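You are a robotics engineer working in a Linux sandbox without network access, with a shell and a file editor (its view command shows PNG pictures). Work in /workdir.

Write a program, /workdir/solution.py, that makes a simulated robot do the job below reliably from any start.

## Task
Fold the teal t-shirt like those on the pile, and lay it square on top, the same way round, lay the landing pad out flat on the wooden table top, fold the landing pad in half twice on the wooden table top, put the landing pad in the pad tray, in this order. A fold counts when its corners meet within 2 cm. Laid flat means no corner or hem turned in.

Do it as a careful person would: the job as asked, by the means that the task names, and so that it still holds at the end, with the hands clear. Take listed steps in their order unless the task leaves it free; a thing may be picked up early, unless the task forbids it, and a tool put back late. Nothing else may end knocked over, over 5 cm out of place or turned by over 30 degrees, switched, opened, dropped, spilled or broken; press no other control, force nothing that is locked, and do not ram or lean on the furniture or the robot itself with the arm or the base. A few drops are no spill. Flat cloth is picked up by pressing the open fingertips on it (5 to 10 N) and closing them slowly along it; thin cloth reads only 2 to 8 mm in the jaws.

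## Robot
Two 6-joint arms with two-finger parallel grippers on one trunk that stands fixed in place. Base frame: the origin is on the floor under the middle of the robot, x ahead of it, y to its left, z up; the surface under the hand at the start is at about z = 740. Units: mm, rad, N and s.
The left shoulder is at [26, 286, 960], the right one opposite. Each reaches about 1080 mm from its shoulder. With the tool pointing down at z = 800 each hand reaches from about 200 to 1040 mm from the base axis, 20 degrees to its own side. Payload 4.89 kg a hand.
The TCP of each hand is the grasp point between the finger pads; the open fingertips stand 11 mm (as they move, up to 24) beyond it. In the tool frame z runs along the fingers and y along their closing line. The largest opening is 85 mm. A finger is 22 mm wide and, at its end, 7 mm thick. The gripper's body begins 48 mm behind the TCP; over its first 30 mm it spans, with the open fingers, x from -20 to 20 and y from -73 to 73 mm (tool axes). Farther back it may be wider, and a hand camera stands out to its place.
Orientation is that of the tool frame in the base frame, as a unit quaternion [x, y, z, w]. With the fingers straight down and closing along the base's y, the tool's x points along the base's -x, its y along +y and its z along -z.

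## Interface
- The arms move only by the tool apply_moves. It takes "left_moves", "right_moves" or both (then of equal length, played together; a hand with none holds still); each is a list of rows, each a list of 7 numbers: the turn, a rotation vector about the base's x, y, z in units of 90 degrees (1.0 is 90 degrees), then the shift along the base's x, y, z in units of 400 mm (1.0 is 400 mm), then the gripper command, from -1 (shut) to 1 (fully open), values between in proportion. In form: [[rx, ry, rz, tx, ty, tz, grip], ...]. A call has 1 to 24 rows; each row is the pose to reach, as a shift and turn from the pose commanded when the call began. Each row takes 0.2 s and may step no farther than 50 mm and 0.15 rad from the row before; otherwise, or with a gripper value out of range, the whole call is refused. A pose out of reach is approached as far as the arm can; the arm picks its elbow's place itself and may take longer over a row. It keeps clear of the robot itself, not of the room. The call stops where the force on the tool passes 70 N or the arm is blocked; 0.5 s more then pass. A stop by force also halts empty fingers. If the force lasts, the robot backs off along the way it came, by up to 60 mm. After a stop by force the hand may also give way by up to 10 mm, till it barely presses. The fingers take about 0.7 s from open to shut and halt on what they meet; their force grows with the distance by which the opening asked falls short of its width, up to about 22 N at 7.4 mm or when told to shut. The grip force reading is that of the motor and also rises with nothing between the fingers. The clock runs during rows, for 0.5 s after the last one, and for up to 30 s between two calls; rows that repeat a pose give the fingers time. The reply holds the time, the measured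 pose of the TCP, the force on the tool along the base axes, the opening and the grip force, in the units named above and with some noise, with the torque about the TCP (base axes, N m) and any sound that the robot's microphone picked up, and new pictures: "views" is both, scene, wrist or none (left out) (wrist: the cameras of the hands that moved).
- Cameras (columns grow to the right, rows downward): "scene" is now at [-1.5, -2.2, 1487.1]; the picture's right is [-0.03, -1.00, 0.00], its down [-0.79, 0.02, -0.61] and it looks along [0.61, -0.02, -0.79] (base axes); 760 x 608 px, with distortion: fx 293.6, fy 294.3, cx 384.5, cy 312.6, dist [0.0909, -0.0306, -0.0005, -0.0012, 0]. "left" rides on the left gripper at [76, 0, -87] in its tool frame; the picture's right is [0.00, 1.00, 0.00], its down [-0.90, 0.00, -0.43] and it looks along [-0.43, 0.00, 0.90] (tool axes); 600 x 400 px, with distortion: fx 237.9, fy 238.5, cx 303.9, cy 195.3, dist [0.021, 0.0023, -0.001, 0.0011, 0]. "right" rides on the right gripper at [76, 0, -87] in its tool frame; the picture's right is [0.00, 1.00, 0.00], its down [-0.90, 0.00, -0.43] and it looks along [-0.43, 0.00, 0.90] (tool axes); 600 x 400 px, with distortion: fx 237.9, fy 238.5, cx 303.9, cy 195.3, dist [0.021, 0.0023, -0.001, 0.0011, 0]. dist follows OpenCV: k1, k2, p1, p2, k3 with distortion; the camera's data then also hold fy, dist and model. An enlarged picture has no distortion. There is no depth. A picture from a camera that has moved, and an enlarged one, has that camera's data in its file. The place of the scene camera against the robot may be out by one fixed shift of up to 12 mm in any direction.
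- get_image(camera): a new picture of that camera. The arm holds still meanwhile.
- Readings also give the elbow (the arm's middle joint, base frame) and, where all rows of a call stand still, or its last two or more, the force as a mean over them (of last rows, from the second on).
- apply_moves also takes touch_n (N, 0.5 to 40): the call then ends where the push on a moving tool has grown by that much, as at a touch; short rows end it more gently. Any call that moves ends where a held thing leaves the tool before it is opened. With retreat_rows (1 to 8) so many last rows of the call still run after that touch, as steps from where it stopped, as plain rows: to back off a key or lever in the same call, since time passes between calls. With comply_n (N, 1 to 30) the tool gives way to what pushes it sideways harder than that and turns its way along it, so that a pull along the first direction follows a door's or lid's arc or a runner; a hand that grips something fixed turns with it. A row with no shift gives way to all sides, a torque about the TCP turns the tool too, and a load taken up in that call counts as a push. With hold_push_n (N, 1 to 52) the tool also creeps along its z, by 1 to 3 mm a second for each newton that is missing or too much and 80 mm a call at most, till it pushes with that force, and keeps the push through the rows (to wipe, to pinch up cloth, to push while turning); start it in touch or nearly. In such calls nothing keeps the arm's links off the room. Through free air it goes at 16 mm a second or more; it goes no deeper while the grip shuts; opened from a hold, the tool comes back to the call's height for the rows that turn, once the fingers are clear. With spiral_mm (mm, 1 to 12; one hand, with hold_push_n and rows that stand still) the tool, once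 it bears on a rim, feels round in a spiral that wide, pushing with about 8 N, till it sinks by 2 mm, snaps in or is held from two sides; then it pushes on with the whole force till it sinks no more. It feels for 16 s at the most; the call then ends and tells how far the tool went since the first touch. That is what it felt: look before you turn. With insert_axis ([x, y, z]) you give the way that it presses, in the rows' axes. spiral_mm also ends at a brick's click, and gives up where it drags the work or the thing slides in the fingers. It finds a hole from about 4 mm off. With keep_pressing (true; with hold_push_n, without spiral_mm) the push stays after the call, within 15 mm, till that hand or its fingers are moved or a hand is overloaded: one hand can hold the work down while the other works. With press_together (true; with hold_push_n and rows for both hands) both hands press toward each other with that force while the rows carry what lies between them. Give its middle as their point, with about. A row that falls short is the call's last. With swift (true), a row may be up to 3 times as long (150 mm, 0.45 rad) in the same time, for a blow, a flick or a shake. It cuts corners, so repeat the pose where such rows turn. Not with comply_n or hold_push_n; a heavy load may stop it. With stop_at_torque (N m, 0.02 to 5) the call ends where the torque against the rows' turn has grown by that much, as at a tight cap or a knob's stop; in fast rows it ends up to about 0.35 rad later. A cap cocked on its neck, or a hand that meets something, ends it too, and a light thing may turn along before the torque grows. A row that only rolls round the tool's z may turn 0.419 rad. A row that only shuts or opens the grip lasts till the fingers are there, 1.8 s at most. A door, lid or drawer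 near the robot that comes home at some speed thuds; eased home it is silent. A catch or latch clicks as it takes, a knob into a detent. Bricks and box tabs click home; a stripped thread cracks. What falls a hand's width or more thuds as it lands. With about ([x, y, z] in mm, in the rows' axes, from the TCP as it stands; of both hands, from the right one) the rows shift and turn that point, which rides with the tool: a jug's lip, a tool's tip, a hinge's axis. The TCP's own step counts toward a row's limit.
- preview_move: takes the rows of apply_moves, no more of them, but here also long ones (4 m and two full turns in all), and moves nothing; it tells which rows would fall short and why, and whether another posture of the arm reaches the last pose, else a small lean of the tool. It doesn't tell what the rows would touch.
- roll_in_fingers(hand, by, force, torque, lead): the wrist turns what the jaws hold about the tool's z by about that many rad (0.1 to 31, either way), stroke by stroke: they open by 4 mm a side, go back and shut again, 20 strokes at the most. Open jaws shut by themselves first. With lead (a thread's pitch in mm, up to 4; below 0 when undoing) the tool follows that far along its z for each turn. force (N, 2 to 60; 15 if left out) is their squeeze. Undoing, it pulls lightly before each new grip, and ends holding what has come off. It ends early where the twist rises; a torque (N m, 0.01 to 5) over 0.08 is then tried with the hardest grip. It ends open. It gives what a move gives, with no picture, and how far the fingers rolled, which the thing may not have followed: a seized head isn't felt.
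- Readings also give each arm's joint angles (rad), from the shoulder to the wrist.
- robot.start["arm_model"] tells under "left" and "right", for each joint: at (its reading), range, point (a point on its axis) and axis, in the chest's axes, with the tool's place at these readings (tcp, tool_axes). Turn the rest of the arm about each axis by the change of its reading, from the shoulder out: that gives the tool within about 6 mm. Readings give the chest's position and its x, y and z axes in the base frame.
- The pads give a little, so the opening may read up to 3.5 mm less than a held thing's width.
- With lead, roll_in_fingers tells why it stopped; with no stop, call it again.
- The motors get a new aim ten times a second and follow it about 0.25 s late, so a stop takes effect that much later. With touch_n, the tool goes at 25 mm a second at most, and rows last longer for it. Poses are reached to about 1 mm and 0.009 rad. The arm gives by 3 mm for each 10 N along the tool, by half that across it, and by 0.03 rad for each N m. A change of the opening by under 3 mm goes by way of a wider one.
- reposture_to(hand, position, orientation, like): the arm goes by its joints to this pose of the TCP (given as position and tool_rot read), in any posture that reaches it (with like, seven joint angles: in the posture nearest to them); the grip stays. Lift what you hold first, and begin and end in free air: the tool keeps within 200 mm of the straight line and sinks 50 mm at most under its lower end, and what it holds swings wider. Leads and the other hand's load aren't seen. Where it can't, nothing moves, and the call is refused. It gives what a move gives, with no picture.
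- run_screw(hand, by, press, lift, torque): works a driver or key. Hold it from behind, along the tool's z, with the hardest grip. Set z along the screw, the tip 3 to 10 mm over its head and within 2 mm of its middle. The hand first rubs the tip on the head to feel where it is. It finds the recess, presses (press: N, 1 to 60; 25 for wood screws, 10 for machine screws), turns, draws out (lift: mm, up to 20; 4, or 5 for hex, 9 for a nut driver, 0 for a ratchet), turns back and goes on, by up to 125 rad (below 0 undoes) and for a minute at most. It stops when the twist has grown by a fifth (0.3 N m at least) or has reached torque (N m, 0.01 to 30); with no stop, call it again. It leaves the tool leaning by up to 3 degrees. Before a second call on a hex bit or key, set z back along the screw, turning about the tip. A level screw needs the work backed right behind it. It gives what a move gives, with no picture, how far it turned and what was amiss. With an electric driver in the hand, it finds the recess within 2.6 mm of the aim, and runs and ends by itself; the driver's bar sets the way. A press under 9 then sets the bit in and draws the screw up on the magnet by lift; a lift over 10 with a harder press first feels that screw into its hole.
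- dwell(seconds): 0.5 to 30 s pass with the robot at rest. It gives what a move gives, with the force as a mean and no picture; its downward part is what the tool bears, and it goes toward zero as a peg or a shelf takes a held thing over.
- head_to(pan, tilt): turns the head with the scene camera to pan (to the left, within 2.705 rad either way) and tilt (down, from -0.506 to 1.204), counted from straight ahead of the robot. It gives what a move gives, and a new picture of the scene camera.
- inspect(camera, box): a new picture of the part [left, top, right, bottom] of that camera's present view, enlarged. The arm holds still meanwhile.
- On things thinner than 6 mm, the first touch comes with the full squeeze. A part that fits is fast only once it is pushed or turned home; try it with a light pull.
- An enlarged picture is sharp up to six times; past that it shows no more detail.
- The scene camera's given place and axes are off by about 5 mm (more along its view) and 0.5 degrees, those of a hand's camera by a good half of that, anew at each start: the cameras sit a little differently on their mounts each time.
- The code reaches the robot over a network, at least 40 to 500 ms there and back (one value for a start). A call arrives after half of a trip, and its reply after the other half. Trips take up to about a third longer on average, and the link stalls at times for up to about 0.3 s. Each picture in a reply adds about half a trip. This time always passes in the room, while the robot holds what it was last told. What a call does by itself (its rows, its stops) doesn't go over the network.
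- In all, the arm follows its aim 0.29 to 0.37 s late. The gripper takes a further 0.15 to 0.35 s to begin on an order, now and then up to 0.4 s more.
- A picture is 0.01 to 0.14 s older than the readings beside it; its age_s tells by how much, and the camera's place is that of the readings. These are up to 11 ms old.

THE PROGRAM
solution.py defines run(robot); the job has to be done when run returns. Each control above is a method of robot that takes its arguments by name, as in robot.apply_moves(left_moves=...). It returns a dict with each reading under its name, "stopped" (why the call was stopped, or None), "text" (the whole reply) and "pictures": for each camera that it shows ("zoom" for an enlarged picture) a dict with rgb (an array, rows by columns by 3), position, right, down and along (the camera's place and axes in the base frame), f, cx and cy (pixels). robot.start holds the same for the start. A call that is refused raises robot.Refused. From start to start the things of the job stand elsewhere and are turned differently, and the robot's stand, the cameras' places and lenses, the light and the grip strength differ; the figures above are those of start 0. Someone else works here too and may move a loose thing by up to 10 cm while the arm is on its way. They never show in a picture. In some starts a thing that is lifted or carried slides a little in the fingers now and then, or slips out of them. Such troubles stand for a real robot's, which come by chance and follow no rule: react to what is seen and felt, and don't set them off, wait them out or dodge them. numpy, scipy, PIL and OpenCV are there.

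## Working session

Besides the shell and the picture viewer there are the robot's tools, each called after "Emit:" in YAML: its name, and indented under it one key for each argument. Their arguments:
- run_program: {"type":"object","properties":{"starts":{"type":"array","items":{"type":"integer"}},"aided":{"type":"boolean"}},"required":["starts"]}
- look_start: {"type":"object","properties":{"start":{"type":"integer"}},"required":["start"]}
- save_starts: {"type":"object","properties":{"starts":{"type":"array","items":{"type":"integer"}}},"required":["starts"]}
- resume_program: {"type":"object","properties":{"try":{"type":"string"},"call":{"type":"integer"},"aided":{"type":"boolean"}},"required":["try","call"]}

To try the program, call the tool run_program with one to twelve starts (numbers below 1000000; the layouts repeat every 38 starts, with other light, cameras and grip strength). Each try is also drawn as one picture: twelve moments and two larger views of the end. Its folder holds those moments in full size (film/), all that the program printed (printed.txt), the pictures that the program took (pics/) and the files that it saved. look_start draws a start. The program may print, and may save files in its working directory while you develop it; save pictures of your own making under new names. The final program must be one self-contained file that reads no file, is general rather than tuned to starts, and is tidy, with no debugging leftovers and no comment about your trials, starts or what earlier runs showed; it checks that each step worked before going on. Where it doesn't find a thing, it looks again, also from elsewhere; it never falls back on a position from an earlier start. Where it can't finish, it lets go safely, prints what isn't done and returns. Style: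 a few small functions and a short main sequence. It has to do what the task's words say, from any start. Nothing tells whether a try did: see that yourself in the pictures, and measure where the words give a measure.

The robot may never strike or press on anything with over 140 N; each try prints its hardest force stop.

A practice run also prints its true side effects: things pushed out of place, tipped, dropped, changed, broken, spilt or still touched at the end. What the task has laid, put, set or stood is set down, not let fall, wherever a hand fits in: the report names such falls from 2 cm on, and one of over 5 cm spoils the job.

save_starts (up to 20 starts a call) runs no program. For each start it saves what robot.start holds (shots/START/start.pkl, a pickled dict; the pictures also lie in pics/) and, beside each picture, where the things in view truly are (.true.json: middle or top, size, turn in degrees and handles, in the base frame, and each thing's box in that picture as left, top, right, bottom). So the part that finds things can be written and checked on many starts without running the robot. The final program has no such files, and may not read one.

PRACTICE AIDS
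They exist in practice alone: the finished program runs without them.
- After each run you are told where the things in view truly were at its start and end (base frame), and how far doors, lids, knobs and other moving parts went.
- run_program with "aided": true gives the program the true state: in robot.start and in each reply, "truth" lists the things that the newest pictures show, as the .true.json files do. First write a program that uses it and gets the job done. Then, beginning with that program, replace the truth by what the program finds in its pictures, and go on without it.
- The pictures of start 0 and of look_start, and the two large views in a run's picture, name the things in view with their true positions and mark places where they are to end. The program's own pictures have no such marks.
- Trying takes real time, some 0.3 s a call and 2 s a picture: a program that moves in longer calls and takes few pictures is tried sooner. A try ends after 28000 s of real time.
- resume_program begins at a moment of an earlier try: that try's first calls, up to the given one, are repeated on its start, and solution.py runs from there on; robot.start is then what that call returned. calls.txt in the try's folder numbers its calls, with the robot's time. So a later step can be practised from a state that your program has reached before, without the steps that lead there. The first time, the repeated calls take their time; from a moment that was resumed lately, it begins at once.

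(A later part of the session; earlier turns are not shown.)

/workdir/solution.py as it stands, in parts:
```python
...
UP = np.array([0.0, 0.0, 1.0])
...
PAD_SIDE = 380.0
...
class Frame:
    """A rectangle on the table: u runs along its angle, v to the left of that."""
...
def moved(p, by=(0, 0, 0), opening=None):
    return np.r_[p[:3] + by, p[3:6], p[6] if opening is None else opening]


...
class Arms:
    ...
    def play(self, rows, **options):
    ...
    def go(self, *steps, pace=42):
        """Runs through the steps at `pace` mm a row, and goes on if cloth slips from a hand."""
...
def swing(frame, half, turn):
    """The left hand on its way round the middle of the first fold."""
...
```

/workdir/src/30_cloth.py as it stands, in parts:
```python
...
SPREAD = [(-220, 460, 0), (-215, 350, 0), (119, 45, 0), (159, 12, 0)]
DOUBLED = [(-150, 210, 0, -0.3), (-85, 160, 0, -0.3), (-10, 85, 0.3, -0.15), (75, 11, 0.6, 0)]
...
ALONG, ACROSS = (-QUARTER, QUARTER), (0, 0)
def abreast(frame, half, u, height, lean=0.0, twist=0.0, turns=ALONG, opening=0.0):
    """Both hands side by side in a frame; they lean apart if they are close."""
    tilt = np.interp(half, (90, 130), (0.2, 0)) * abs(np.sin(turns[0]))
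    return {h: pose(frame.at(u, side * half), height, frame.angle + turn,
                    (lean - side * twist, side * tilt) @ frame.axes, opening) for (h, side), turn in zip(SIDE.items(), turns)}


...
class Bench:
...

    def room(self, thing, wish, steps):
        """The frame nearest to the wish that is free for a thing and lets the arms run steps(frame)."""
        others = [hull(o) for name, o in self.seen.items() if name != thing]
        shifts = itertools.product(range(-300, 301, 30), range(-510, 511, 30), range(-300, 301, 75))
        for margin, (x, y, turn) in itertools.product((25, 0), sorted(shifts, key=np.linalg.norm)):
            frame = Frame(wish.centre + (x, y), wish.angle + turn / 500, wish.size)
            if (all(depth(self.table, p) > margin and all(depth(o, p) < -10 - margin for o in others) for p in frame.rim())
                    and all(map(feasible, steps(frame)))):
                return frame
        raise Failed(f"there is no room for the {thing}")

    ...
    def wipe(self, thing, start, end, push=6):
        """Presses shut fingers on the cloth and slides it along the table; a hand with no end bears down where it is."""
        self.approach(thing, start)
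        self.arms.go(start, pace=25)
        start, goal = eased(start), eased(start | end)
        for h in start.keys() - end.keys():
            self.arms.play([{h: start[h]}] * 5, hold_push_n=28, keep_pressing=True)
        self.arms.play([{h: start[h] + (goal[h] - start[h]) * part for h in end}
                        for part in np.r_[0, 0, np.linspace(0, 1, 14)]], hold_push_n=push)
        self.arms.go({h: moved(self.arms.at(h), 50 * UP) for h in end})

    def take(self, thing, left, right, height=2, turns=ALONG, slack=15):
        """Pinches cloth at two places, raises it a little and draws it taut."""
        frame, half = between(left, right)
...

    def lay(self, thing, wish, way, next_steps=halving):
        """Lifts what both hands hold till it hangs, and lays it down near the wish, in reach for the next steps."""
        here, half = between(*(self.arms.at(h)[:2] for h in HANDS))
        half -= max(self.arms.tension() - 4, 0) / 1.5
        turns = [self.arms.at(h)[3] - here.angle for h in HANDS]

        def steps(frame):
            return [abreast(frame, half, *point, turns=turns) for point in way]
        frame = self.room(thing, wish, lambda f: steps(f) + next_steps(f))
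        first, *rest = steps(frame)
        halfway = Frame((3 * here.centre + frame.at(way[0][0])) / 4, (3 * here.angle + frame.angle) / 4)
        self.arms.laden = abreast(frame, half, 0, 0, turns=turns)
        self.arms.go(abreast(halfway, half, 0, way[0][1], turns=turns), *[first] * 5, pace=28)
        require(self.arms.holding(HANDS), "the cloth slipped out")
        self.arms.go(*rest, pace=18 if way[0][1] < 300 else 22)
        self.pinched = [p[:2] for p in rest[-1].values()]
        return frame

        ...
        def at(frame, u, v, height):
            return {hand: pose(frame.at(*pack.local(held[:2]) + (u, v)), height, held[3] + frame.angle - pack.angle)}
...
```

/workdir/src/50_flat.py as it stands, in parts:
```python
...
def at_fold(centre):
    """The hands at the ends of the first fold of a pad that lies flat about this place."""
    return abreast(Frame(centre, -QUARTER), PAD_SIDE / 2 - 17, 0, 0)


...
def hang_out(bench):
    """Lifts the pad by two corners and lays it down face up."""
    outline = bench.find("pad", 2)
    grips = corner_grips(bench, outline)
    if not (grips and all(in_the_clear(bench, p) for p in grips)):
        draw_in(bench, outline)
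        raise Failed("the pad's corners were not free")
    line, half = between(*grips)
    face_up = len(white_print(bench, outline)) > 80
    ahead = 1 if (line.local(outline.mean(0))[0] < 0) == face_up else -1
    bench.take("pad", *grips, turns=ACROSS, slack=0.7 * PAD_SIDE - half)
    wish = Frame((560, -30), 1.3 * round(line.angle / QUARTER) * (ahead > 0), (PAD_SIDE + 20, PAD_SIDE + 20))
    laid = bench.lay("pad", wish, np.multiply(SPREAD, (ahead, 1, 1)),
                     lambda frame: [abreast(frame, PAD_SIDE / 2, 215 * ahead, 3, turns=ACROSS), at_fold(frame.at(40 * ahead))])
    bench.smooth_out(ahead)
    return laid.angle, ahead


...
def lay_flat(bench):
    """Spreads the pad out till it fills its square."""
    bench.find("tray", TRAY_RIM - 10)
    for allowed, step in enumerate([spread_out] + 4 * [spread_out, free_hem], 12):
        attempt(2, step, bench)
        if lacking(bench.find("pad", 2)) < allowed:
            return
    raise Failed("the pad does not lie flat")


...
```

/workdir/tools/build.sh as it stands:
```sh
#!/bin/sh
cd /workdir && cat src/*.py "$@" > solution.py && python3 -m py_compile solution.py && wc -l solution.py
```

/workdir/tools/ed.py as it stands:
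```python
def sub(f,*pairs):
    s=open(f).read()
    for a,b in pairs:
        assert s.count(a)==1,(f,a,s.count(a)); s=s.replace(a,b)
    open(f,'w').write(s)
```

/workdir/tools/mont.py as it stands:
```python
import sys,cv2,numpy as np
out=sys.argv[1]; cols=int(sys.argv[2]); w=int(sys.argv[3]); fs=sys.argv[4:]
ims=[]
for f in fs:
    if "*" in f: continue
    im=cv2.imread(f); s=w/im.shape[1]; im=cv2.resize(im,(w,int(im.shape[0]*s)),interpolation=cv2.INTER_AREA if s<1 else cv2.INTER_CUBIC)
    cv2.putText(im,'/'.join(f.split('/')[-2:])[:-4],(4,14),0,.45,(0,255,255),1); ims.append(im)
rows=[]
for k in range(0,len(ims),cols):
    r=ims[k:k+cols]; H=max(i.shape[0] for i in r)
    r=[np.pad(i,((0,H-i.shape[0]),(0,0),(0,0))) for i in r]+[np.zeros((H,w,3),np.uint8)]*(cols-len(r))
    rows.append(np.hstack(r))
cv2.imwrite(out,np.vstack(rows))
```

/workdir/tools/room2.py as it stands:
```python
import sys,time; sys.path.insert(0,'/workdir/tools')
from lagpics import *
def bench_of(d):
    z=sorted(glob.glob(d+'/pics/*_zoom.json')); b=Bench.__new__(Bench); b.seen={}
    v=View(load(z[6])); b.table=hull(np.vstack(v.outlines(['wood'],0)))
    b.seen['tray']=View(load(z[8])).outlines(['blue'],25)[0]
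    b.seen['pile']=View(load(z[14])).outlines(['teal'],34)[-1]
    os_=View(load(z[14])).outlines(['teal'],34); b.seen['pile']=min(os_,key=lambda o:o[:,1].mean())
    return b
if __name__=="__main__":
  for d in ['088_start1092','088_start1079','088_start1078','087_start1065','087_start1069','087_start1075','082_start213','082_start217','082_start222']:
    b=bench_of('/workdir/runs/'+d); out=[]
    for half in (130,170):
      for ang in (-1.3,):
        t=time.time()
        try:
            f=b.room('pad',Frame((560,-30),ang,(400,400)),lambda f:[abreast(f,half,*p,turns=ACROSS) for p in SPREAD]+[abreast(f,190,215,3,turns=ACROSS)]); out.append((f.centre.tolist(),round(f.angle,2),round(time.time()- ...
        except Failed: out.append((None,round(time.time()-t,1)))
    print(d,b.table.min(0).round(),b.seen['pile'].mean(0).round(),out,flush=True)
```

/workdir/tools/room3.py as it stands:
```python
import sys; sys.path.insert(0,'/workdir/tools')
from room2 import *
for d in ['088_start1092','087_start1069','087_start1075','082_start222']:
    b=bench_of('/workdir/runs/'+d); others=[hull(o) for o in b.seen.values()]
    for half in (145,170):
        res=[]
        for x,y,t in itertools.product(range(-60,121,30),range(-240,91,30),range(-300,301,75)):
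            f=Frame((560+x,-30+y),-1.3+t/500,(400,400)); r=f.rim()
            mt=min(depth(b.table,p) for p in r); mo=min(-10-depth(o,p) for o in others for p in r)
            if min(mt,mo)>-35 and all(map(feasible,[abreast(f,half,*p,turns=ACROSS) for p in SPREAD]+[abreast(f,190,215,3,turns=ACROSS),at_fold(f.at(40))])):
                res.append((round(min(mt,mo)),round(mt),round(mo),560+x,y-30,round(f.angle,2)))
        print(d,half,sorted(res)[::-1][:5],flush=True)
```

View /workdir/my/m.png

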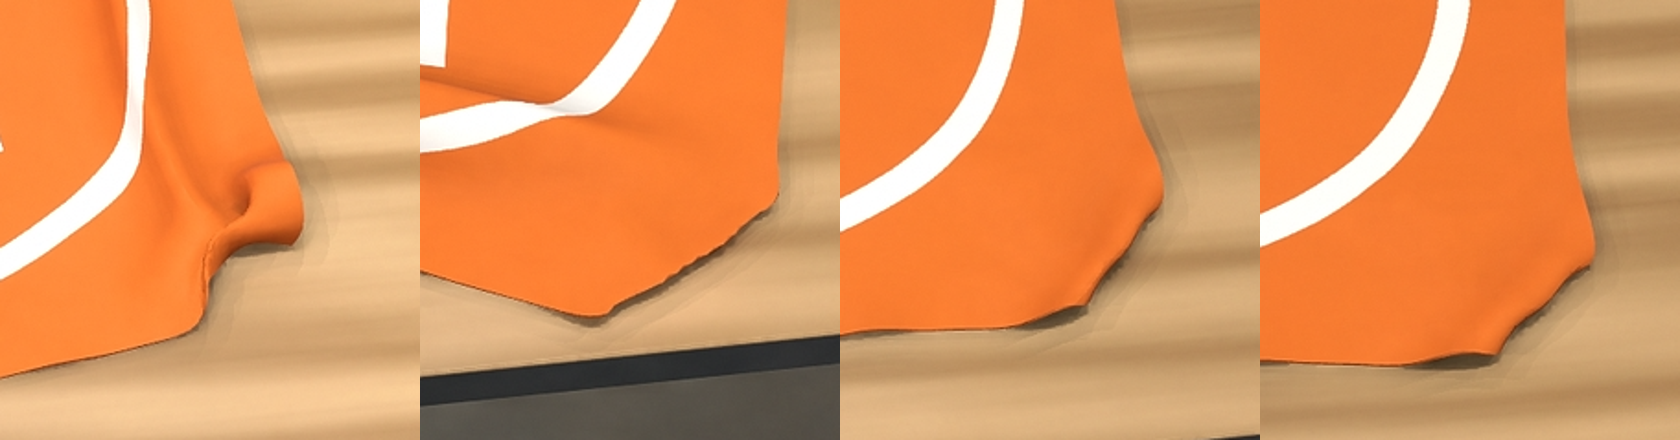

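```bash
cd /workdir; sed -i 's/for half in (145,170)/for half in (150,160,170)/; s/range(-300,301,75)/range(-150,151,75)/; s/>-35 and/>-50 and/; s/\[:5\]/[:4]/' tools/room3.py; timeout 200 python3 tools/room3.py; python3 - <<'EOF'
import re,glob,numpy as np
for f in sorted(glob.glob('/workdir/runs/08[02]_*/log.txt')):
    t=open(f).read()
    if '152' in f: continue
    out=[]
    for b in re.findall(r'BEGIN hang_out(.*?)STEP hang_out([^\n]*)',t,re.S):
        m=[x for x in re.findall(r'l \[(\S+)\] F\S+ o(\S+) g\d+ r \[(\S+)\]',b[0])]
        for l,o,r in m:
            l=np.array(eval(l));r=np.array(eval(r))
            if l[2]>1190 and float(o)<8:
                d=(l-r)[:2]; out.append('h%d a%.2f @%s'%(np.linalg.norm(d)/2,np.arctan2(d[1],d[0])-np.pi/2,((l+r)[:2]//2).tolist())); 
        out=out[:-2]+out[-1:] if len(out)>1 and out[-2][:2]!='| ' else out
        out.append('| ')
    print(f[14:26],*out)
EOF
```

```text
088_start1092 150 [(-7, -7, 5, 530, -90, -1.45), (-8, 5, -8, 530, -60, -1.6), (-24, -7, -24, 530, -60, -1.45), (-27, -27, -10, 560, -90, -1.0)]
088_start1092 160 [(-7, -7, 5, 530, -90, -1.45), (-24, -7, -24, 530, -60, -1.45), (-27, -27, -10, 560, -90, -1.0), (-27, -27, -24, 560, -60, -1.0)]
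088_start1092 170 [(-27, -27, -10, 560, -90, -1.0), (-27, -27, -24, 560, -60, -1.0), (-29, -29, -5, 530, -90, -1.3), (-33, -29, -33, 530, -60, -1.3)]
087_start1069 150 [(-3, 40, -3, 530, -90, -1.45), (-9, 54, -9, 530, -60, -1.6), (-11, -9, -11, 530, -120, -1.0), (-11, -11, 10, 500, -120, -1.3)]
087_start1069 160 [(-3, 40, -3, 530, -90, -1.45), (-11, -9, -11, 530, -120, -1.0), (-11, -11, 10, 500, -120, -1.3), (-20, -11, -20, 500, -90, -1.3)]
087_start1069 170 [(-11, -9, -11, 530, -120, -1.0), (-11, -11, 10, 500, -120, -1.3), (-20, -11, -20, 500, -90, -1.3), (-23, 19, -23, 530, -90, -1.3)]
087_start1075 150 [(17, 17, 52, 560, -60, -1.45), (17, 17, 24, 560, -30, -1.45), (5, 26, 5, 590, -30, -1.3), (5, 5, 77, 530, -60, -1.6)]
087_start1075 160 [(17, 17, 52, 560, -60, -1.45), (17, 17, 24, 560, -30, -1.45), (5, 26, 5, 590, -30, -1.3), (2, 11, 2, 590, -30, -1.15)]
087_start1075 170 [(2, 11, 2, 590, -30, -1.15), (-1, -1, 38, 590, -60, -1.0), (-1, -1, 12, 590, -30, -1.0), (-4, -1, -4, 590, 0, -1.0)]
082_start222 150 [(10, 10, 14, 620, 30, -1.3), (2, 2, 66, 590, 0, -1.45), (2, 2, 36, 590, 30, -1.45), (2, 2, 6, 590, 60, -1.45)]
082_start222 160 [(10, 10, 14, 620, 30, -1.3), (-6, -6, -5, 620, 30, -1.15), (-16, 11, -16, 620, 60, -1.3), (-18, -18, 29, 620, 0, -1.0)]
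082_start222 170 [(-6, -6, -5, 620, 30, -1.15), (-18, -18, 29, 620, 0, -1.0), (-18, -18, 3, 620, 30, -1.0), (-18, -18, -12, 620, 60, -1.0)]
080_start153 h135 a-1.30 @[501, 152] |  h137 a0.01 @[778, -30] | 
080_start157 h135 a-1.45 @[502, 128] |  h137 a-0.01 @[309, -90] | 
080_start158 |  h138 a-0.01 @[777, -30] | 
080_start163 h137 a0.00 @[777, -31] | 
080_start166 h134 a-1.30 @[500, 182] |  h137 a0.00 @[340, -31] |  h137 a0.00 @[777, -30] | 
080_start167 h135 a-1.30 @[441, 92] |  h135 a-0.15 @[342, -87] | 
080_start175 h130 a0.00 @[340, -30] |  h136 a0.00 @[776, -31] | 
080_start182 h137 a-0.15 @[371, -178] | 
080_start183 |  |  |  |  |  h136 a0.01 @[779, -29] |  h137 a0.00 @[776, -30] |  h137 a0.00 @[776, -32] | 
080_start188 |  h139 a0.01 @[835, -58] | 
080_start189
082_start190 h136 a0.00 @[340, -60] | 
082_start191 h137 a-0.00 @[340, -29] | 
082_start193 h145 a-0.01 @[340, -120] | 
082_start195 h139 a-1.45 @[503, 128] |  h136 a0.01 @[339, -120] | 
082_start197 |  |  h136 a0.01 @[339, -30] | 
082_start206 |  h137 a0.01 @[778, -30] | 
082_start213 h133 a-1.30 @[501, 181] |  h136 a0.00 @[340, -30] |  h137 a0.01 @[340, -29] | 
082_start217 |  h138 a0.01 @[777, -30] | 
082_start220 h135 a-0.16 @[373, -177] | 
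082_start221 |  |  h137 a0.00 @[777, -30] |  h137 a0.00 @[340, -31] | 
082_start222 h145 a-1.30 @[561, 241] |  h136 a0.00 @[399, -31] | 
082_start227 h136 a0.01 @[400, -151] |  h139 a0.02 @[833, -148] | 
```

```bash
cd /workdir; python3 - <<'EOF'
exec(open('tools/ed.py').read())
sub('src/30_cloth.py',
('def room(self, thing, wish, steps):','def room(self, thing, wish, steps, swivel=0.6):'),
('range(-300, 301, 75))\n        for margin, (x, y, turn) in itertools.product((25, 0),','500 * np.arange(-swivel, swivel + 0.01, 0.15))\n        for margin, (x, y, turn) in itertools.product((25, 0, -12, -30),'),
('def lay(self, thing, wish, way, next_steps=halving):','def lay(self, thing, wish, way, next_steps=halving, swivel=0.6):'),
('lambda f: steps(f) + next_steps(f))','lambda f: steps(f) + next_steps(f), swivel)'),
('''        self.arms.go({h: moved(self.arms.at(h), 50 * UP) for h in end})
''','''        self.arms.go({h: moved(self.arms.at(h), 50 * UP) for h in end})
        for h in start.keys() - end.keys():
            self.arms.play([{h: moved(self.arms.at(h), z * UP)} for z in (35, 70)])
'''))
sub('src/50_flat.py',
('''    laid = bench.lay("pad", wish, np.multiply(SPREAD, (ahead, 1, 1)),
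                     lambda frame: [abreast(frame, PAD_SIDE / 2, 215 * ahead, 3, turns=ACROSS), at_fold(frame.at(40 * ahead))])
''','''
    def next_steps(frame):
        return [abreast(frame, PAD_SIDE / 2, 215 * ahead, 3, turns=ACROSS), at_fold(frame.at(40 * ahead))]
    laid = bench.lay("pad", wish, np.multiply(SPREAD, (ahead, 1, 1)), next_steps, swivel=0.3)
'''),
('4 * [spread_out, free_hem]','3 * [spread_out, free_hem]'))
EOF
tools/build.sh; diff solution.py old/solution088.py | grep '^<'; python3 - <<'EOF'
import sys; sys.path.insert(0,'/workdir/tools')
from room2 import *
for d in ['088_start1092','087_start1069']:
    b=bench_of('/workdir/runs/'+d); t=time.time()
    f=b.room('pad',Frame((560,-30),-1.3,(400,400)),lambda f:[abreast(f,142,*p,turns=ACROSS) for p in SPREAD]+[abreast(f,190,215,3,turns=ACROSS),at_fold(f.at(40))],0.3); print(f.centre,f.angle,time.time()-t)
    f=b.room('pad',Frame((560,-30),-0.7,(190,380)),lambda f:[abreast(f,175,*p) for p in DOUBLED]+[swing(f,175,t) for t in (1,2,3)]); print(f.centre,f.angle)
EOF
```

```text
984 solution.py
<     def room(self, thing, wish, steps, swivel=0.6):
<         shifts = itertools.product(range(-300, 301, 30), range(-510, 511, 30), 500 * np.arange(-swivel, swivel + 0.01, 0.15))
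<         for margin, (x, y, turn) in itertools.product((25, 0, -12, -30), sorted(shifts, key=np.linalg.norm)):
<         for h in start.keys() - end.keys():
<             self.arms.play([{h: moved(self.arms.at(h), z * UP)} for z in (35, 70)])
<     def lay(self, thing, wish, way, next_steps=halving, swivel=0.6):
<         frame = self.room(thing, wish, lambda f: steps(f) + next_steps(f), swivel)
< 
<     def next_steps(frame):
<         return [abreast(frame, PAD_SIDE / 2, 215 * ahead, 3, turns=ACROSS), at_fold(frame.at(40 * ahead))]
<     laid = bench.lay("pad", wish, np.multiply(SPREAD, (ahead, 1, 1)), next_steps, swivel=0.3)
<     for allowed, step in enumerate([spread_out] + 3 * [spread_out, free_hem], 12):
[530. -90.] -1.45 3.205413341522217
[560. -90.] -0.6999999999999998
[530. -90.] -1.45 5.167640447616577
[500. -90.] -0.6999999999999998
```

```bash
cd /workdir; python3 - <<'EOF'
exec(open('tools/ed.py').read())
sub('src/30_cloth.py',
('''        shifts = itertools.product(range(-300, 301, 30), range(-510, 511, 30), 500 * np.arange(-swivel, swivel + 0.01, 0.15))
''','''        arc = round(500 * swivel)
        shifts = itertools.product(range(-300, 301, 30), range(-510, 511, 30), range(-arc, arc + 1, 75))
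'''))
EOF
tools/build.sh; python3 -m pyflakes solution.py 2>&1 | head -3; cp solution.py old/solution089.py; cp -r src old/src089
```

```text
985 solution.py
python3.13: No module named pyflakes
```

Emit:
run_program:
  starts: [1130,1093,1094,1095,1096,1101,1087,1091,1067,1071,1089,1100]

```text
start 1130: the program ran to its end; ended at 457 s after 246 calls; force stops 0; side effects: none; picture: runs/089_start1130/film.png
truly, at the start (base frame, mm): teal t-shirt middle [606.0, -200.0, 742.0], its own corners (two of the hem, then the upper outer ends) [[375.0, -33.0, 742.0], [375.0, -366.0, 742.0], [721.0, -452.0, 743.0], [721.0, 52.0, 743.0]], the middle of its top edge [809.0, -200.0, 742.0], 100% lying open; landing pad middle [503.0, 169.0, 755.0], its own corners [[396.0, 283.0, 754.0], [393.0, 73.0, 741.0], [609.0, 77.0, 741.0], [607.0, 268.0, 741.0]], 35% lying open; wooden table top top [705.0, -200.0, 740.0], turned -90.0 degrees; pad tray top [810.0, 267.0, 744.0], turned -20.0 degrees; folded teal t-shirt middle [545.0, -605.0, 771.0], turned -89.0 degrees; pad tray middle [810.0, 267.0, 757.0], turned -20.0 degrees; folded teal t-shirt middle [555.0, -601.0, 750.0], turned -91.0 degrees
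truly, at the end (base frame, mm): teal t-shirt middle [544.0, -598.0, 794.0], its own corners (two of the hem, then the upper outer ends) [[647.0, -552.0, 783.0], [621.0, -642.0, 796.0], [592.0, -598.0, 786.0], [570.0, -666.0, 799.0]], the middle of its top edge [658.0, -619.0, 784.0], 28% lying open; landing pad middle [812.0, 279.0, 749.0], its own corners [[698.0, 219.0, 747.0], [705.0, 225.0, 745.0], [699.0, 223.0, 750.0], [699.0, 224.0, 748.0]], 27% lying open; wooden table top top [705.0, -200.0, 740.0], turned -90.0 degrees; pad tray top [810.0, 267.0, 744.0], turned -20.0 degrees; folded teal t-shirt middle [545.0, -605.0, 771.0], turned -89.0 degrees; folded teal t-shirt middle [555.0, -601.0, 750.0], turned -91.0 degrees
The job is done.

start 1093: the program ran to its end; ended at 402 s after 209 calls; force stops 0; side effects: none; picture: runs/089_start1093/film.png
truly, at the start (base frame, mm): teal t-shirt middle [506.0, -200.0, 742.0], its own corners (two of the hem, then the upper outer ends) [[275.0, -33.0, 742.0], [275.0, -366.0, 742.0], [621.0, -452.0, 743.0], [621.0, 52.0, 743.0]], the middle of its top edge [709.0, -200.0, 742.0], 100% lying open; landing pad middle [403.0, 169.0, 755.0], its own corners [[296.0, 283.0, 754.0], [293.0, 73.0, 741.0], [509.0, 77.0, 741.0], [507.0, 268.0, 741.0]], 35% lying open; wooden table top top [605.0, -200.0, 740.0], turned -90.0 degrees; pad tray top [712.0, 305.0, 744.0], turned -99.0 degrees; pad tray middle [712.0, 305.0, 757.0], turned -99.0 degrees
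truly, at the end (base frame, mm): teal t-shirt middle [438.0, -598.0, 795.0], its own corners (two of the hem, then the upper outer ends) [[541.0, -546.0, 785.0], [484.0, -606.0, 783.0], [508.0, -582.0, 794.0], [485.0, -665.0, 809.0]], the middle of its top edge [548.0, -596.0, 783.0], 27% lying open; landing pad middle [729.0, 319.0, 749.0], its own corners [[643.0, 221.0, 745.0], [642.0, 235.0, 745.0], [648.0, 228.0, 749.0], [644.0, 229.0, 748.0]], 26% lying open; wooden table top top [605.0, -200.0, 740.0], turned -90.0 degrees; pad tray top [712.0, 305.0, 744.0], turned -99.0 degrees; folded teal t-shirt middle [445.0, -608.0, 771.0], turned -88.0 degrees; folded teal t-shirt middle [455.0, -601.0, 750.0], turned -91.0 degrees; pad tray middle [712.0, 305.0, 757.0], turned -99.0 degrees
The job is done.

start 1094: the program ran to its end; ended at 318 s after 164 calls; force stops 0; side effects: none; picture: runs/089_start1094/film.png
truly, at the start (base frame, mm): teal t-shirt middle [556.0, -300.0, 742.0], its own corners (two of the hem, then the upper outer ends) [[325.0, -133.0, 742.0], [325.0, -466.0, 742.0], [671.0, -552.0, 743.0], [671.0, -48.0, 743.0]], the middle of its top edge [759.0, -300.0, 742.0], 100% lying open; landing pad middle [453.0, 129.0, 740.0], its own corners [[252.0, 270.0, 687.0], [313.0, -99.0, 741.0], [680.0, -9.0, 741.0], [583.0, 361.0, 741.0]], 100% lying open; wooden table top top [655.0, -300.0, 740.0], turned -90.0 degrees; pad tray top [841.0, 175.0, 744.0], turned 31.0 degrees; folded teal t-shirt middle [495.0, -705.0, 771.0], turned -89.0 degrees; folded teal t-shirt middle [505.0, -701.0, 750.0], turned -91.0 degrees; pad tray middle [841.0, 175.0, 757.0], turned 31.0 degrees
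truly, at the end (base frame, mm): teal t-shirt middle [490.0, -701.0, 795.0], its own corners (two of the hem, then the upper outer ends) [[579.0, -658.0, 787.0], [578.0, -721.0, 794.0], [538.0, -662.0, 791.0], [571.0, -730.0, 803.0]], the middle of its top edge [597.0, -700.0, 785.0], 27% lying open; landing pad middle [843.0, 173.0, 748.0], its own corners [[710.0, 181.0, 746.0], [719.0, 183.0, 745.0], [721.0, 183.0, 750.0], [722.0, 180.0, 748.0]], 27% lying open; wooden table top top [655.0, -300.0, 740.0], turned -90.0 degrees; pad tray top [841.0, 175.0, 744.0], turned 31.0 degrees; folded teal t-shirt middle [495.0, -709.0, 771.0], turned -88.0 degrees; folded teal t-shirt middle [505.0, -701.0, 750.0], turned -91.0 degrees
The job is done.

start 1095: the program ran to its end; ended at 385 s after 212 calls; force stops 0; side effects: none; picture: runs/089_start1095/film.png
truly, at the start (base frame, mm): teal t-shirt middle [556.0, -200.0, 742.0], its own corners (two of the hem, then the upper outer ends) [[325.0, -33.0, 742.0], [325.0, -366.0, 742.0], [671.0, -452.0, 743.0], [671.0, 52.0, 743.0]], the middle of its top edge [759.0, -200.0, 742.0], 100% lying open; landing pad middle [427.0, 232.0, 737.0], its own corners [[300.0, 479.0, 741.0], [268.0, 117.0, 649.0], [541.0, -6.0, 741.0], [658.0, 357.0, 748.0]], 97% lying open; wooden table top top [655.0, -200.0, 740.0], turned -90.0 degrees; pad tray top [832.0, 359.0, 744.0], turned 137.0 degrees; pad tray middle [832.0, 359.0, 757.0], turned 137.0 degrees
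truly, at the end (base frame, mm): teal t-shirt middle [487.0, -598.0, 794.0], its own corners (two of the hem, then the upper outer ends) [[570.0, -556.0, 784.0], [563.0, -635.0, 790.0], [533.0, -600.0, 786.0], [582.0, -600.0, 783.0]], the middle of its top edge [599.0, -606.0, 783.0], 29% lying open; landing pad middle [836.0, 368.0, 748.0], its own corners [[717.0, 310.0, 748.0], [723.0, 322.0, 745.0], [723.0, 322.0, 750.0], [719.0, 322.0, 748.0]], 27% lying open; wooden table top top [655.0, -200.0, 740.0], turned -90.0 degrees; pad tray top [829.0, 367.0, 744.0], turned 147.0 degrees; folded teal t-shirt middle [495.0, -608.0, 771.0], turned -88.0 degrees; folded teal t-shirt middle [505.0, -601.0, 750.0], turned -91.0 degrees
hang_out: the pad's corners were not free
hang_out: the pad's corners were not free
The job is done.

start 1096: the program ran to its end; ended at 376 s after 204 calls; force stops 0; side effects: none; picture: runs/089_start1096/film.png
truly, at the start (base frame, mm): teal t-shirt middle [656.0, -150.0, 742.0], its own corners (two of the hem, then the upper outer ends) [[425.0, 17.0, 742.0], [425.0, -316.0, 742.0], [771.0, -402.0, 743.0], [771.0, 103.0, 743.0]], the middle of its top edge [859.0, -150.0, 742.0], 100% lying open; landing pad middle [553.0, 219.0, 755.0], its own corners [[446.0, 333.0, 754.0], [443.0, 123.0, 741.0], [659.0, 127.0, 741.0], [657.0, 319.0, 741.0]], 35% lying open; wooden table top top [755.0, -150.0, 740.0], turned -90.0 degrees; pad tray top [838.0, 427.0, 744.0], turned 2.0 degrees; folded teal t-shirt middle [595.0, -554.0, 771.0], turned -89.0 degrees; folded teal t-shirt middle [605.0, -550.0, 750.0], turned -91.0 degrees; pad tray middle [838.0, 427.0, 757.0], turned 2.0 degrees
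truly, at the end (base frame, mm): teal t-shirt middle [592.0, -538.0, 795.0], its own corners (two of the hem, then the upper outer ends) [[681.0, -495.0, 787.0], [658.0, -589.0, 792.0], [636.0, -539.0, 787.0], [666.0, -591.0, 798.0]], the middle of its top edge [704.0, -554.0, 783.0], 28% lying open; landing pad middle [836.0, 444.0, 749.0], its own corners [[751.0, 346.0, 747.0], [755.0, 356.0, 745.0], [754.0, 350.0, 749.0], [751.0, 353.0, 748.0]], 26% lying open; wooden table top top [755.0, -150.0, 740.0], turned -90.0 degrees; pad tray top [838.0, 427.0, 744.0], turned 2.0 degrees; folded teal t-shirt middle [595.0, -555.0, 771.0], turned -89.0 degrees; folded teal t-shirt middle [605.0, -550.0, 750.0], turned -91.0 degrees; pad tray middle [838.0, 427.0, 757.0], turned 2.0 degrees
The job is done.

start 1101: the program ran to its end; ended at 284 s after 159 calls; force stops 0; side effects: none; picture: runs/089_start1101/film.png
truly, at the start (base frame, mm): teal t-shirt middle [656.0, -300.0, 742.0], its own corners (two of the hem, then the upper outer ends) [[425.0, -133.0, 742.0], [425.0, -466.0, 742.0], [771.0, -552.0, 743.0], [771.0, -47.0, 743.0]], the middle of its top edge [859.0, -300.0, 742.0], 100% lying open; landing pad middle [568.0, 107.0, 741.0], its own corners [[369.0, 299.0, 741.0], [380.0, -83.0, 741.0], [758.0, -77.0, 749.0], [747.0, 304.0, 741.0]], 100% lying open; wooden table top top [755.0, -300.0, 740.0], turned -90.0 degrees; pad tray top [934.0, 226.0, 744.0], turned -175.0 degrees; pad tray middle [934.0, 226.0, 757.0], turned -175.0 degrees; folded teal t-shirt middle [595.0, -704.0, 771.0], turned -89.0 degrees; folded teal t-shirt middle [605.0, -700.0, 750.0], turned -91.0 degrees
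truly, at the end (base frame, mm): teal t-shirt middle [593.0, -702.0, 794.0], its own corners (two of the hem, then the upper outer ends) [[690.0, -660.0, 791.0], [680.0, -742.0, 789.0], [653.0, -691.0, 787.0], [652.0, -753.0, 800.0]], the middle of its top edge [702.0, -709.0, 784.0], 28% lying open; landing pad middle [933.0, 239.0, 749.0], its own corners [[850.0, 135.0, 747.0], [853.0, 146.0, 745.0], [852.0, 145.0, 750.0], [851.0, 146.0, 748.0]], 27% lying open; wooden table top top [755.0, -300.0, 740.0], turned -90.0 degrees; pad tray top [934.0, 226.0, 744.0], turned -175.0 degrees; folded teal t-shirt middle [595.0, -704.0, 771.0], turned -89.0 degrees; folded teal t-shirt middle [605.0, -700.0, 750.0], turned -91.0 degrees
The job is done.

start 1087: the program ran to its end; ended at 369 s after 208 calls; force stops 0; side effects: none; picture: runs/089_start1087/film.png
truly, at the start (base frame, mm): teal t-shirt middle [506.0, -250.0, 742.0], its own corners (two of the hem, then the upper outer ends) [[275.0, -83.0, 742.0], [275.0, -416.0, 742.0], [621.0, -502.0, 743.0], [621.0, 2.0, 743.0]], the middle of its top edge [709.0, -250.0, 742.0], 100% lying open; landing pad middle [403.0, 119.0, 755.0], its own corners [[296.0, 233.0, 754.0], [293.0, 23.0, 741.0], [509.0, 27.0, 741.0], [507.0, 218.0, 741.0]], 35% lying open; wooden table top top [605.0, -250.0, 740.0], turned -90.0 degrees; pad tray top [708.0, 386.0, 744.0], turned 8.0 degrees; pad tray middle [708.0, 386.0, 757.0], turned 8.0 degrees; folded teal t-shirt middle [445.0, -655.0, 771.0], turned -89.0 degrees; folded teal t-shirt middle [455.0, -651.0, 750.0], turned -91.0 degrees
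truly, at the end (base frame, mm): teal t-shirt middle [437.0, -656.0, 795.0], its own corners (two of the hem, then the upper outer ends) [[531.0, -605.0, 791.0], [520.0, -686.0, 790.0], [496.0, -649.0, 787.0], [488.0, -716.0, 808.0]], the middle of its top edge [546.0, -657.0, 783.0], 29% lying open; landing pad middle [714.0, 395.0, 748.0], its own corners [[655.0, 274.0, 748.0], [653.0, 290.0, 745.0], [658.0, 286.0, 749.0], [653.0, 288.0, 748.0]], 27% lying open; wooden table top top [605.0, -250.0, 740.0], turned -90.0 degrees; pad tray top [708.0, 386.0, 744.0], turned 8.0 degrees; folded teal t-shirt middle [455.0, -651.0, 750.0], turned -91.0 degrees; pad tray middle [708.0, 386.0, 757.0], turned 8.0 degrees
The job is done.

start 1091: the program ran to its end; ended at 169 s after 93 calls; force stops 0; side effects: none; picture: runs/089_start1091/film.png
truly, at the start (base frame, mm): teal t-shirt middle [556.0, -150.0, 742.0], its own corners (two of the hem, then the upper outer ends) [[325.0, 17.0, 742.0], [325.0, -316.0, 742.0], [671.0, -402.0, 743.0], [671.0, 102.0, 743.0]], the middle of its top edge [759.0, -150.0, 742.0], 100% lying open; landing pad middle [453.0, 219.0, 755.0], its own corners [[346.0, 333.0, 754.0], [343.0, 123.0, 741.0], [559.0, 127.0, 741.0], [557.0, 318.0, 741.0]], 35% lying open; wooden table top top [655.0, -150.0, 740.0], turned -90.0 degrees; pad tray top [645.0, 509.0, 744.0], turned 3.0 degrees; pad tray middle [645.0, 509.0, 757.0], turned 3.0 degrees
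truly, at the end (base frame, mm): teal t-shirt middle [492.0, -509.0, 784.0], its own corners (two of the hem, then the upper outer ends) [[506.0, -321.0, 748.0], [574.0, -390.0, 760.0], [560.0, -543.0, 783.0], [535.0, -613.0, 808.0]], the middle of its top edge [599.0, -550.0, 783.0], 38% lying open; landing pad middle [453.0, 219.0, 755.0], its own corners [[346.0, 333.0, 754.0], [343.0, 123.0, 741.0], [559.0, 127.0, 741.0], [557.0, 318.0, 741.0]], 35% lying open; wooden table top top [655.0, -150.0, 740.0], turned -90.0 degrees; pad tray top [645.0, 509.0, 744.0], turned 3.0 degrees; folded teal t-shirt middle [495.0, -555.0, 771.0], turned -89.0 degrees; folded teal t-shirt middle [505.0, -551.0, 750.0], turned -91.0 degrees
stack: the shirt is not square on the pile
stack: the t-shirt is nowhere to be seen
stack: the t-shirt is nowhere to be seen
Gave up, as the t-shirt is nowhere to be seen. Not done: lay it on the pile; lay out and fold the landing pad; put it in the tray.

start 1067: the program ran to its end; ended at 300 s after 159 calls; force stops 0; side effects: none; picture: runs/089_start1067/film.png
truly, at the start (base frame, mm): teal t-shirt middle [606.0, -150.0, 742.0], its own corners (two of the hem, then the upper outer ends) [[375.0, 17.0, 742.0], [375.0, -316.0, 742.0], [721.0, -402.0, 743.0], [721.0, 102.0, 743.0]], the middle of its top edge [809.0, -150.0, 742.0], 100% lying open; landing pad middle [483.0, 261.0, 739.0], its own corners [[313.0, 435.0, 686.0], [313.0, 56.0, 731.0], [686.0, 92.0, 748.0], [644.0, 471.0, 741.0]], 100% lying open; wooden table top top [705.0, -150.0, 740.0], turned -90.0 degrees; pad tray top [868.0, 253.0, 744.0], turned 1.0 degrees; pad tray middle [868.0, 253.0, 757.0], turned 1.0 degrees
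truly, at the end (base frame, mm): teal t-shirt middle [543.0, -548.0, 793.0], its own corners (two of the hem, then the upper outer ends) [[642.0, -474.0, 779.0], [632.0, -590.0, 790.0], [622.0, -569.0, 792.0], [598.0, -603.0, 806.0]], the middle of its top edge [654.0, -544.0, 783.0], 29% lying open; landing pad middle [881.0, 271.0, 748.0], its own corners [[814.0, 160.0, 747.0], [811.0, 171.0, 745.0], [812.0, 167.0, 749.0], [809.0, 168.0, 748.0]], 26% lying open; wooden table top top [705.0, -150.0, 740.0], turned -90.0 degrees; pad tray top [868.0, 253.0, 744.0], turned 1.0 degrees; folded teal t-shirt middle [545.0, -560.0, 771.0], turned -88.0 degrees; folded teal t-shirt middle [555.0, -551.0, 750.0], turned -91.0 degrees
The job is done.

start 1071: the program ran to its end; ended at 367 s after 184 calls; force stops 0; side effects: none; picture: runs/089_start1071/film.png
truly, at the start (base frame, mm): teal t-shirt middle [556.0, -200.0, 742.0], its own corners (two of the hem, then the upper outer ends) [[325.0, -33.0, 742.0], [325.0, -366.0, 742.0], [671.0, -452.0, 743.0], [671.0, 52.0, 743.0]], the middle of its top edge [759.0, -200.0, 742.0], 100% lying open; landing pad middle [432.0, 218.0, 739.0], its own corners [[259.0, 431.0, 727.0], [267.0, 52.0, 686.0], [598.0, 13.0, 749.0], [631.0, 393.0, 741.0]], 99% lying open; wooden table top top [655.0, -200.0, 740.0], turned -90.0 degrees; pad tray top [787.0, 396.0, 744.0], turned 6.0 degrees; pad tray middle [787.0, 396.0, 757.0], turned 6.0 degrees
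truly, at the end (base frame, mm): teal t-shirt middle [484.0, -596.0, 796.0], its own corners (two of the hem, then the upper outer ends) [[567.0, -535.0, 785.0], [548.0, -621.0, 792.0], [531.0, -603.0, 789.0], [555.0, -648.0, 802.0]], the middle of its top edge [598.0, -593.0, 783.0], 27% lying open; landing pad middle [802.0, 418.0, 748.0], its own corners [[744.0, 302.0, 747.0], [740.0, 313.0, 745.0], [742.0, 309.0, 749.0], [740.0, 310.0, 748.0]], 27% lying open; wooden table top top [655.0, -200.0, 740.0], turned -90.0 degrees; pad tray top [788.0, 396.0, 744.0], turned 6.0 degrees; folded teal t-shirt middle [495.0, -605.0, 771.0], turned -89.0 degrees; folded teal t-shirt middle [505.0, -601.0, 750.0], turned -91.0 degrees; pad tray middle [788.0, 396.0, 757.0], turned 6.0 degrees
hang_out: the pad's corners were not free
hang_out: the pad's corners were not free
The job is done.

start 1089: the program ran to its end; ended at 381 s after 184 calls; force stops 0; side effects: none; picture: runs/089_start1089/film.png
truly, at the start (base frame, mm): teal t-shirt middle [556.0, -150.0, 742.0], its own corners (two of the hem, then the upper outer ends) [[325.0, 17.0, 742.0], [325.0, -316.0, 742.0], [671.0, -402.0, 743.0], [671.0, 102.0, 743.0]], the middle of its top edge [759.0, -150.0, 742.0], 100% lying open; landing pad middle [448.0, 268.0, 742.0], its own corners [[255.0, 459.0, 725.0], [264.0, 78.0, 736.0], [641.0, 90.0, 749.0], [628.0, 453.0, 741.0]], 99% lying open; wooden table top top [655.0, -150.0, 740.0], turned -90.0 degrees; pad tray top [780.0, 345.0, 744.0], turned -127.0 degrees; pad tray middle [780.0, 345.0, 757.0], turned -127.0 degrees; folded teal t-shirt middle [495.0, -555.0, 771.0], turned -89.0 degrees; folded teal t-shirt middle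 [505.0, -551.0, 750.0], turned -91.0 degrees
truly, at the end (base frame, mm): teal t-shirt middle [492.0, -544.0, 795.0], its own corners (two of the hem, then the upper outer ends) [[589.0, -505.0, 783.0], [569.0, -587.0, 792.0], [551.0, -535.0, 787.0], [555.0, -600.0, 809.0]], the middle of its top edge [604.0, -560.0, 783.0], 28% lying open; landing pad middle [798.0, 339.0, 749.0], its own corners [[681.0, 280.0, 748.0], [686.0, 293.0, 745.0], [683.0, 294.0, 750.0], [684.0, 293.0, 748.0]], 27% lying open; wooden table top top [655.0, -150.0, 740.0], turned -90.0 degrees; pad tray top [781.0, 345.0, 744.0], turned -127.0 degrees; folded teal t-shirt middle [495.0, -555.0, 771.0], turned -89.0 degrees; folded teal t-shirt middle [505.0, -551.0, 750.0], turned -91.0 degrees
hang_out: the pad's corners were not free
hang_out: the pad's corners were not free
The job is done.

start 1100: the program ran to its end; ended at 332 s after 175 calls; force stops 0; side effects: none; picture: runs/089_start1100/film.png
truly, at the start (base frame, mm): teal t-shirt middle [656.0, -250.0, 742.0], its own corners (two of the hem, then the upper outer ends) [[425.0, -83.0, 742.0], [425.0, -416.0, 742.0], [771.0, -502.0, 743.0], [771.0, 2.0, 743.0]], the middle of its top edge [859.0, -250.0, 742.0], 100% lying open; landing pad middle [539.0, 165.0, 740.0], its own corners [[361.0, 358.0, 709.0], [357.0, -22.0, 722.0], [726.0, -20.0, 750.0], [721.0, 357.0, 741.0]], 100% lying open; wooden table top top [755.0, -250.0, 740.0], turned -90.0 degrees; pad tray top [877.0, 304.0, 744.0], turned 83.0 degrees; pad tray middle [877.0, 304.0, 757.0], turned 83.0 degrees; folded teal t-shirt middle [595.0, -655.0, 771.0], turned -89.0 degrees; folded teal t-shirt middle [605.0,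 -651.0, 750.0], turned -91.0 degrees
truly, at the end (base frame, mm): teal t-shirt middle [586.0, -649.0, 793.0], its own corners (two of the hem, then the upper outer ends) [[681.0, -610.0, 786.0], [677.0, -679.0, 790.0], [647.0, -631.0, 787.0], [632.0, -706.0, 802.0]], the middle of its top edge [698.0, -655.0, 783.0], 28% lying open; landing pad middle [894.0, 318.0, 749.0], its own corners [[815.0, 216.0, 748.0], [813.0, 226.0, 745.0], [813.0, 222.0, 749.0], [812.0, 223.0, 748.0]], 26% lying open; wooden table top top [755.0, -250.0, 740.0], turned -90.0 degrees; pad tray top [878.0, 304.0, 744.0], turned 83.0 degrees; folded teal t-shirt middle [595.0, -655.0, 771.0], turned -89.0 degrees; folded teal t-shirt middle [605.0, -651.0, 750.0], turned -91.0 degrees
hang_out: the pad's corners were not free
The job is done.
```

```bash
cd /workdir; python3 tools/mont.py my/m.png 4 440 $(ls runs/089_start1091/pics/*_zoom.png | sed -n '21p;24p;28p;31,33p') $(ls runs/089_start1087/pics/*_zoom.png | sed -n '28p;32p'); python3 tools/mont.py my/m2.png 6 320 $(for d in runs/089_*; do ls $d/pics/*_zoom.png | sed -n 33p; done)  $(for d in runs/089_*; do ls $d/pics/*_zoom.png | tail -2 | head -1; done); for f in runs/08[02]_*/log.txt; do echo -n "$(echo $f | cut -c6-17) "; sed -n '/BEGIN stack/,/STEP stack/p' $f | grep -A3 -m1 hold | sed -E 's/.* r \[[^ ]*,([0-9]+)\] F([^ ]*) o([0-9.]+) .*/z\1 o\3;/' | grep -v TRUE| tr '\n' ' '; echo; done
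```

```text
080_start152 z770 o3.7; z771 o3.8; z862 o3.8; 
080_start153 z771 o6.9; z772 o6.8; z862 o6.2; 
080_start157 z770 o7.4; z771 o7.4; z865 o6.5; 
080_start158 z769 o6.6; z770 o6.6; z862 o6.0; 
080_start163 z772 o4.4; z773 o4.4; z862 o4.4; 
080_start166 z772 o6.5; z772 o6.5; z862 o5.8; 
080_start167 z771 o7.0; z772 o6.4; z861 o6.0; 
080_start175 z770 o5.5; z771 o5.5; z863 o5.4; 
080_start182 z771 o8.6; z771 o7.8; z862 o7.2; 
080_start183 z770 o6.5; z770 o6.5; z863 o6.0; 
080_start188 z770 o6.6; z771 o6.6; z862 o6.6; 
080_start189 z769 o4.4; z769 o4.4; z863 o3.9; 
082_start190 z770 o6.4; z770 o6.4; z862 o5.8; 
082_start191 z770 o7.2; z770 o7.2; z863 o6.7; 
082_start193 z772 o6.3; z772 o6.3; z864 o6.0; 
082_start195 z771 o7.6; z771 o7.6; z863 o6.7; 
082_start197 z770 o6.4; z771 o6.4; z863 o6.0; 
082_start206 z771 o6.5; z771 o6.5; z863 o6.0; 
082_start213 z772 o6.9; z772 o6.9; z862 o5.8; 
082_start217 z771 o7.5; z772 o7.2; z864 o7.2; 
082_start220 z770 o5.1; z770 o5.1; z862 o4.9; 
082_start221 z772 o6.8; z772 o6.4; z863 o6.0; 
082_start222 z772 o6.9; z772 o6.9; z863 o6.7; 
082_start227 z769 o8.3; z770 o8.3; z864 o7.4; 
```

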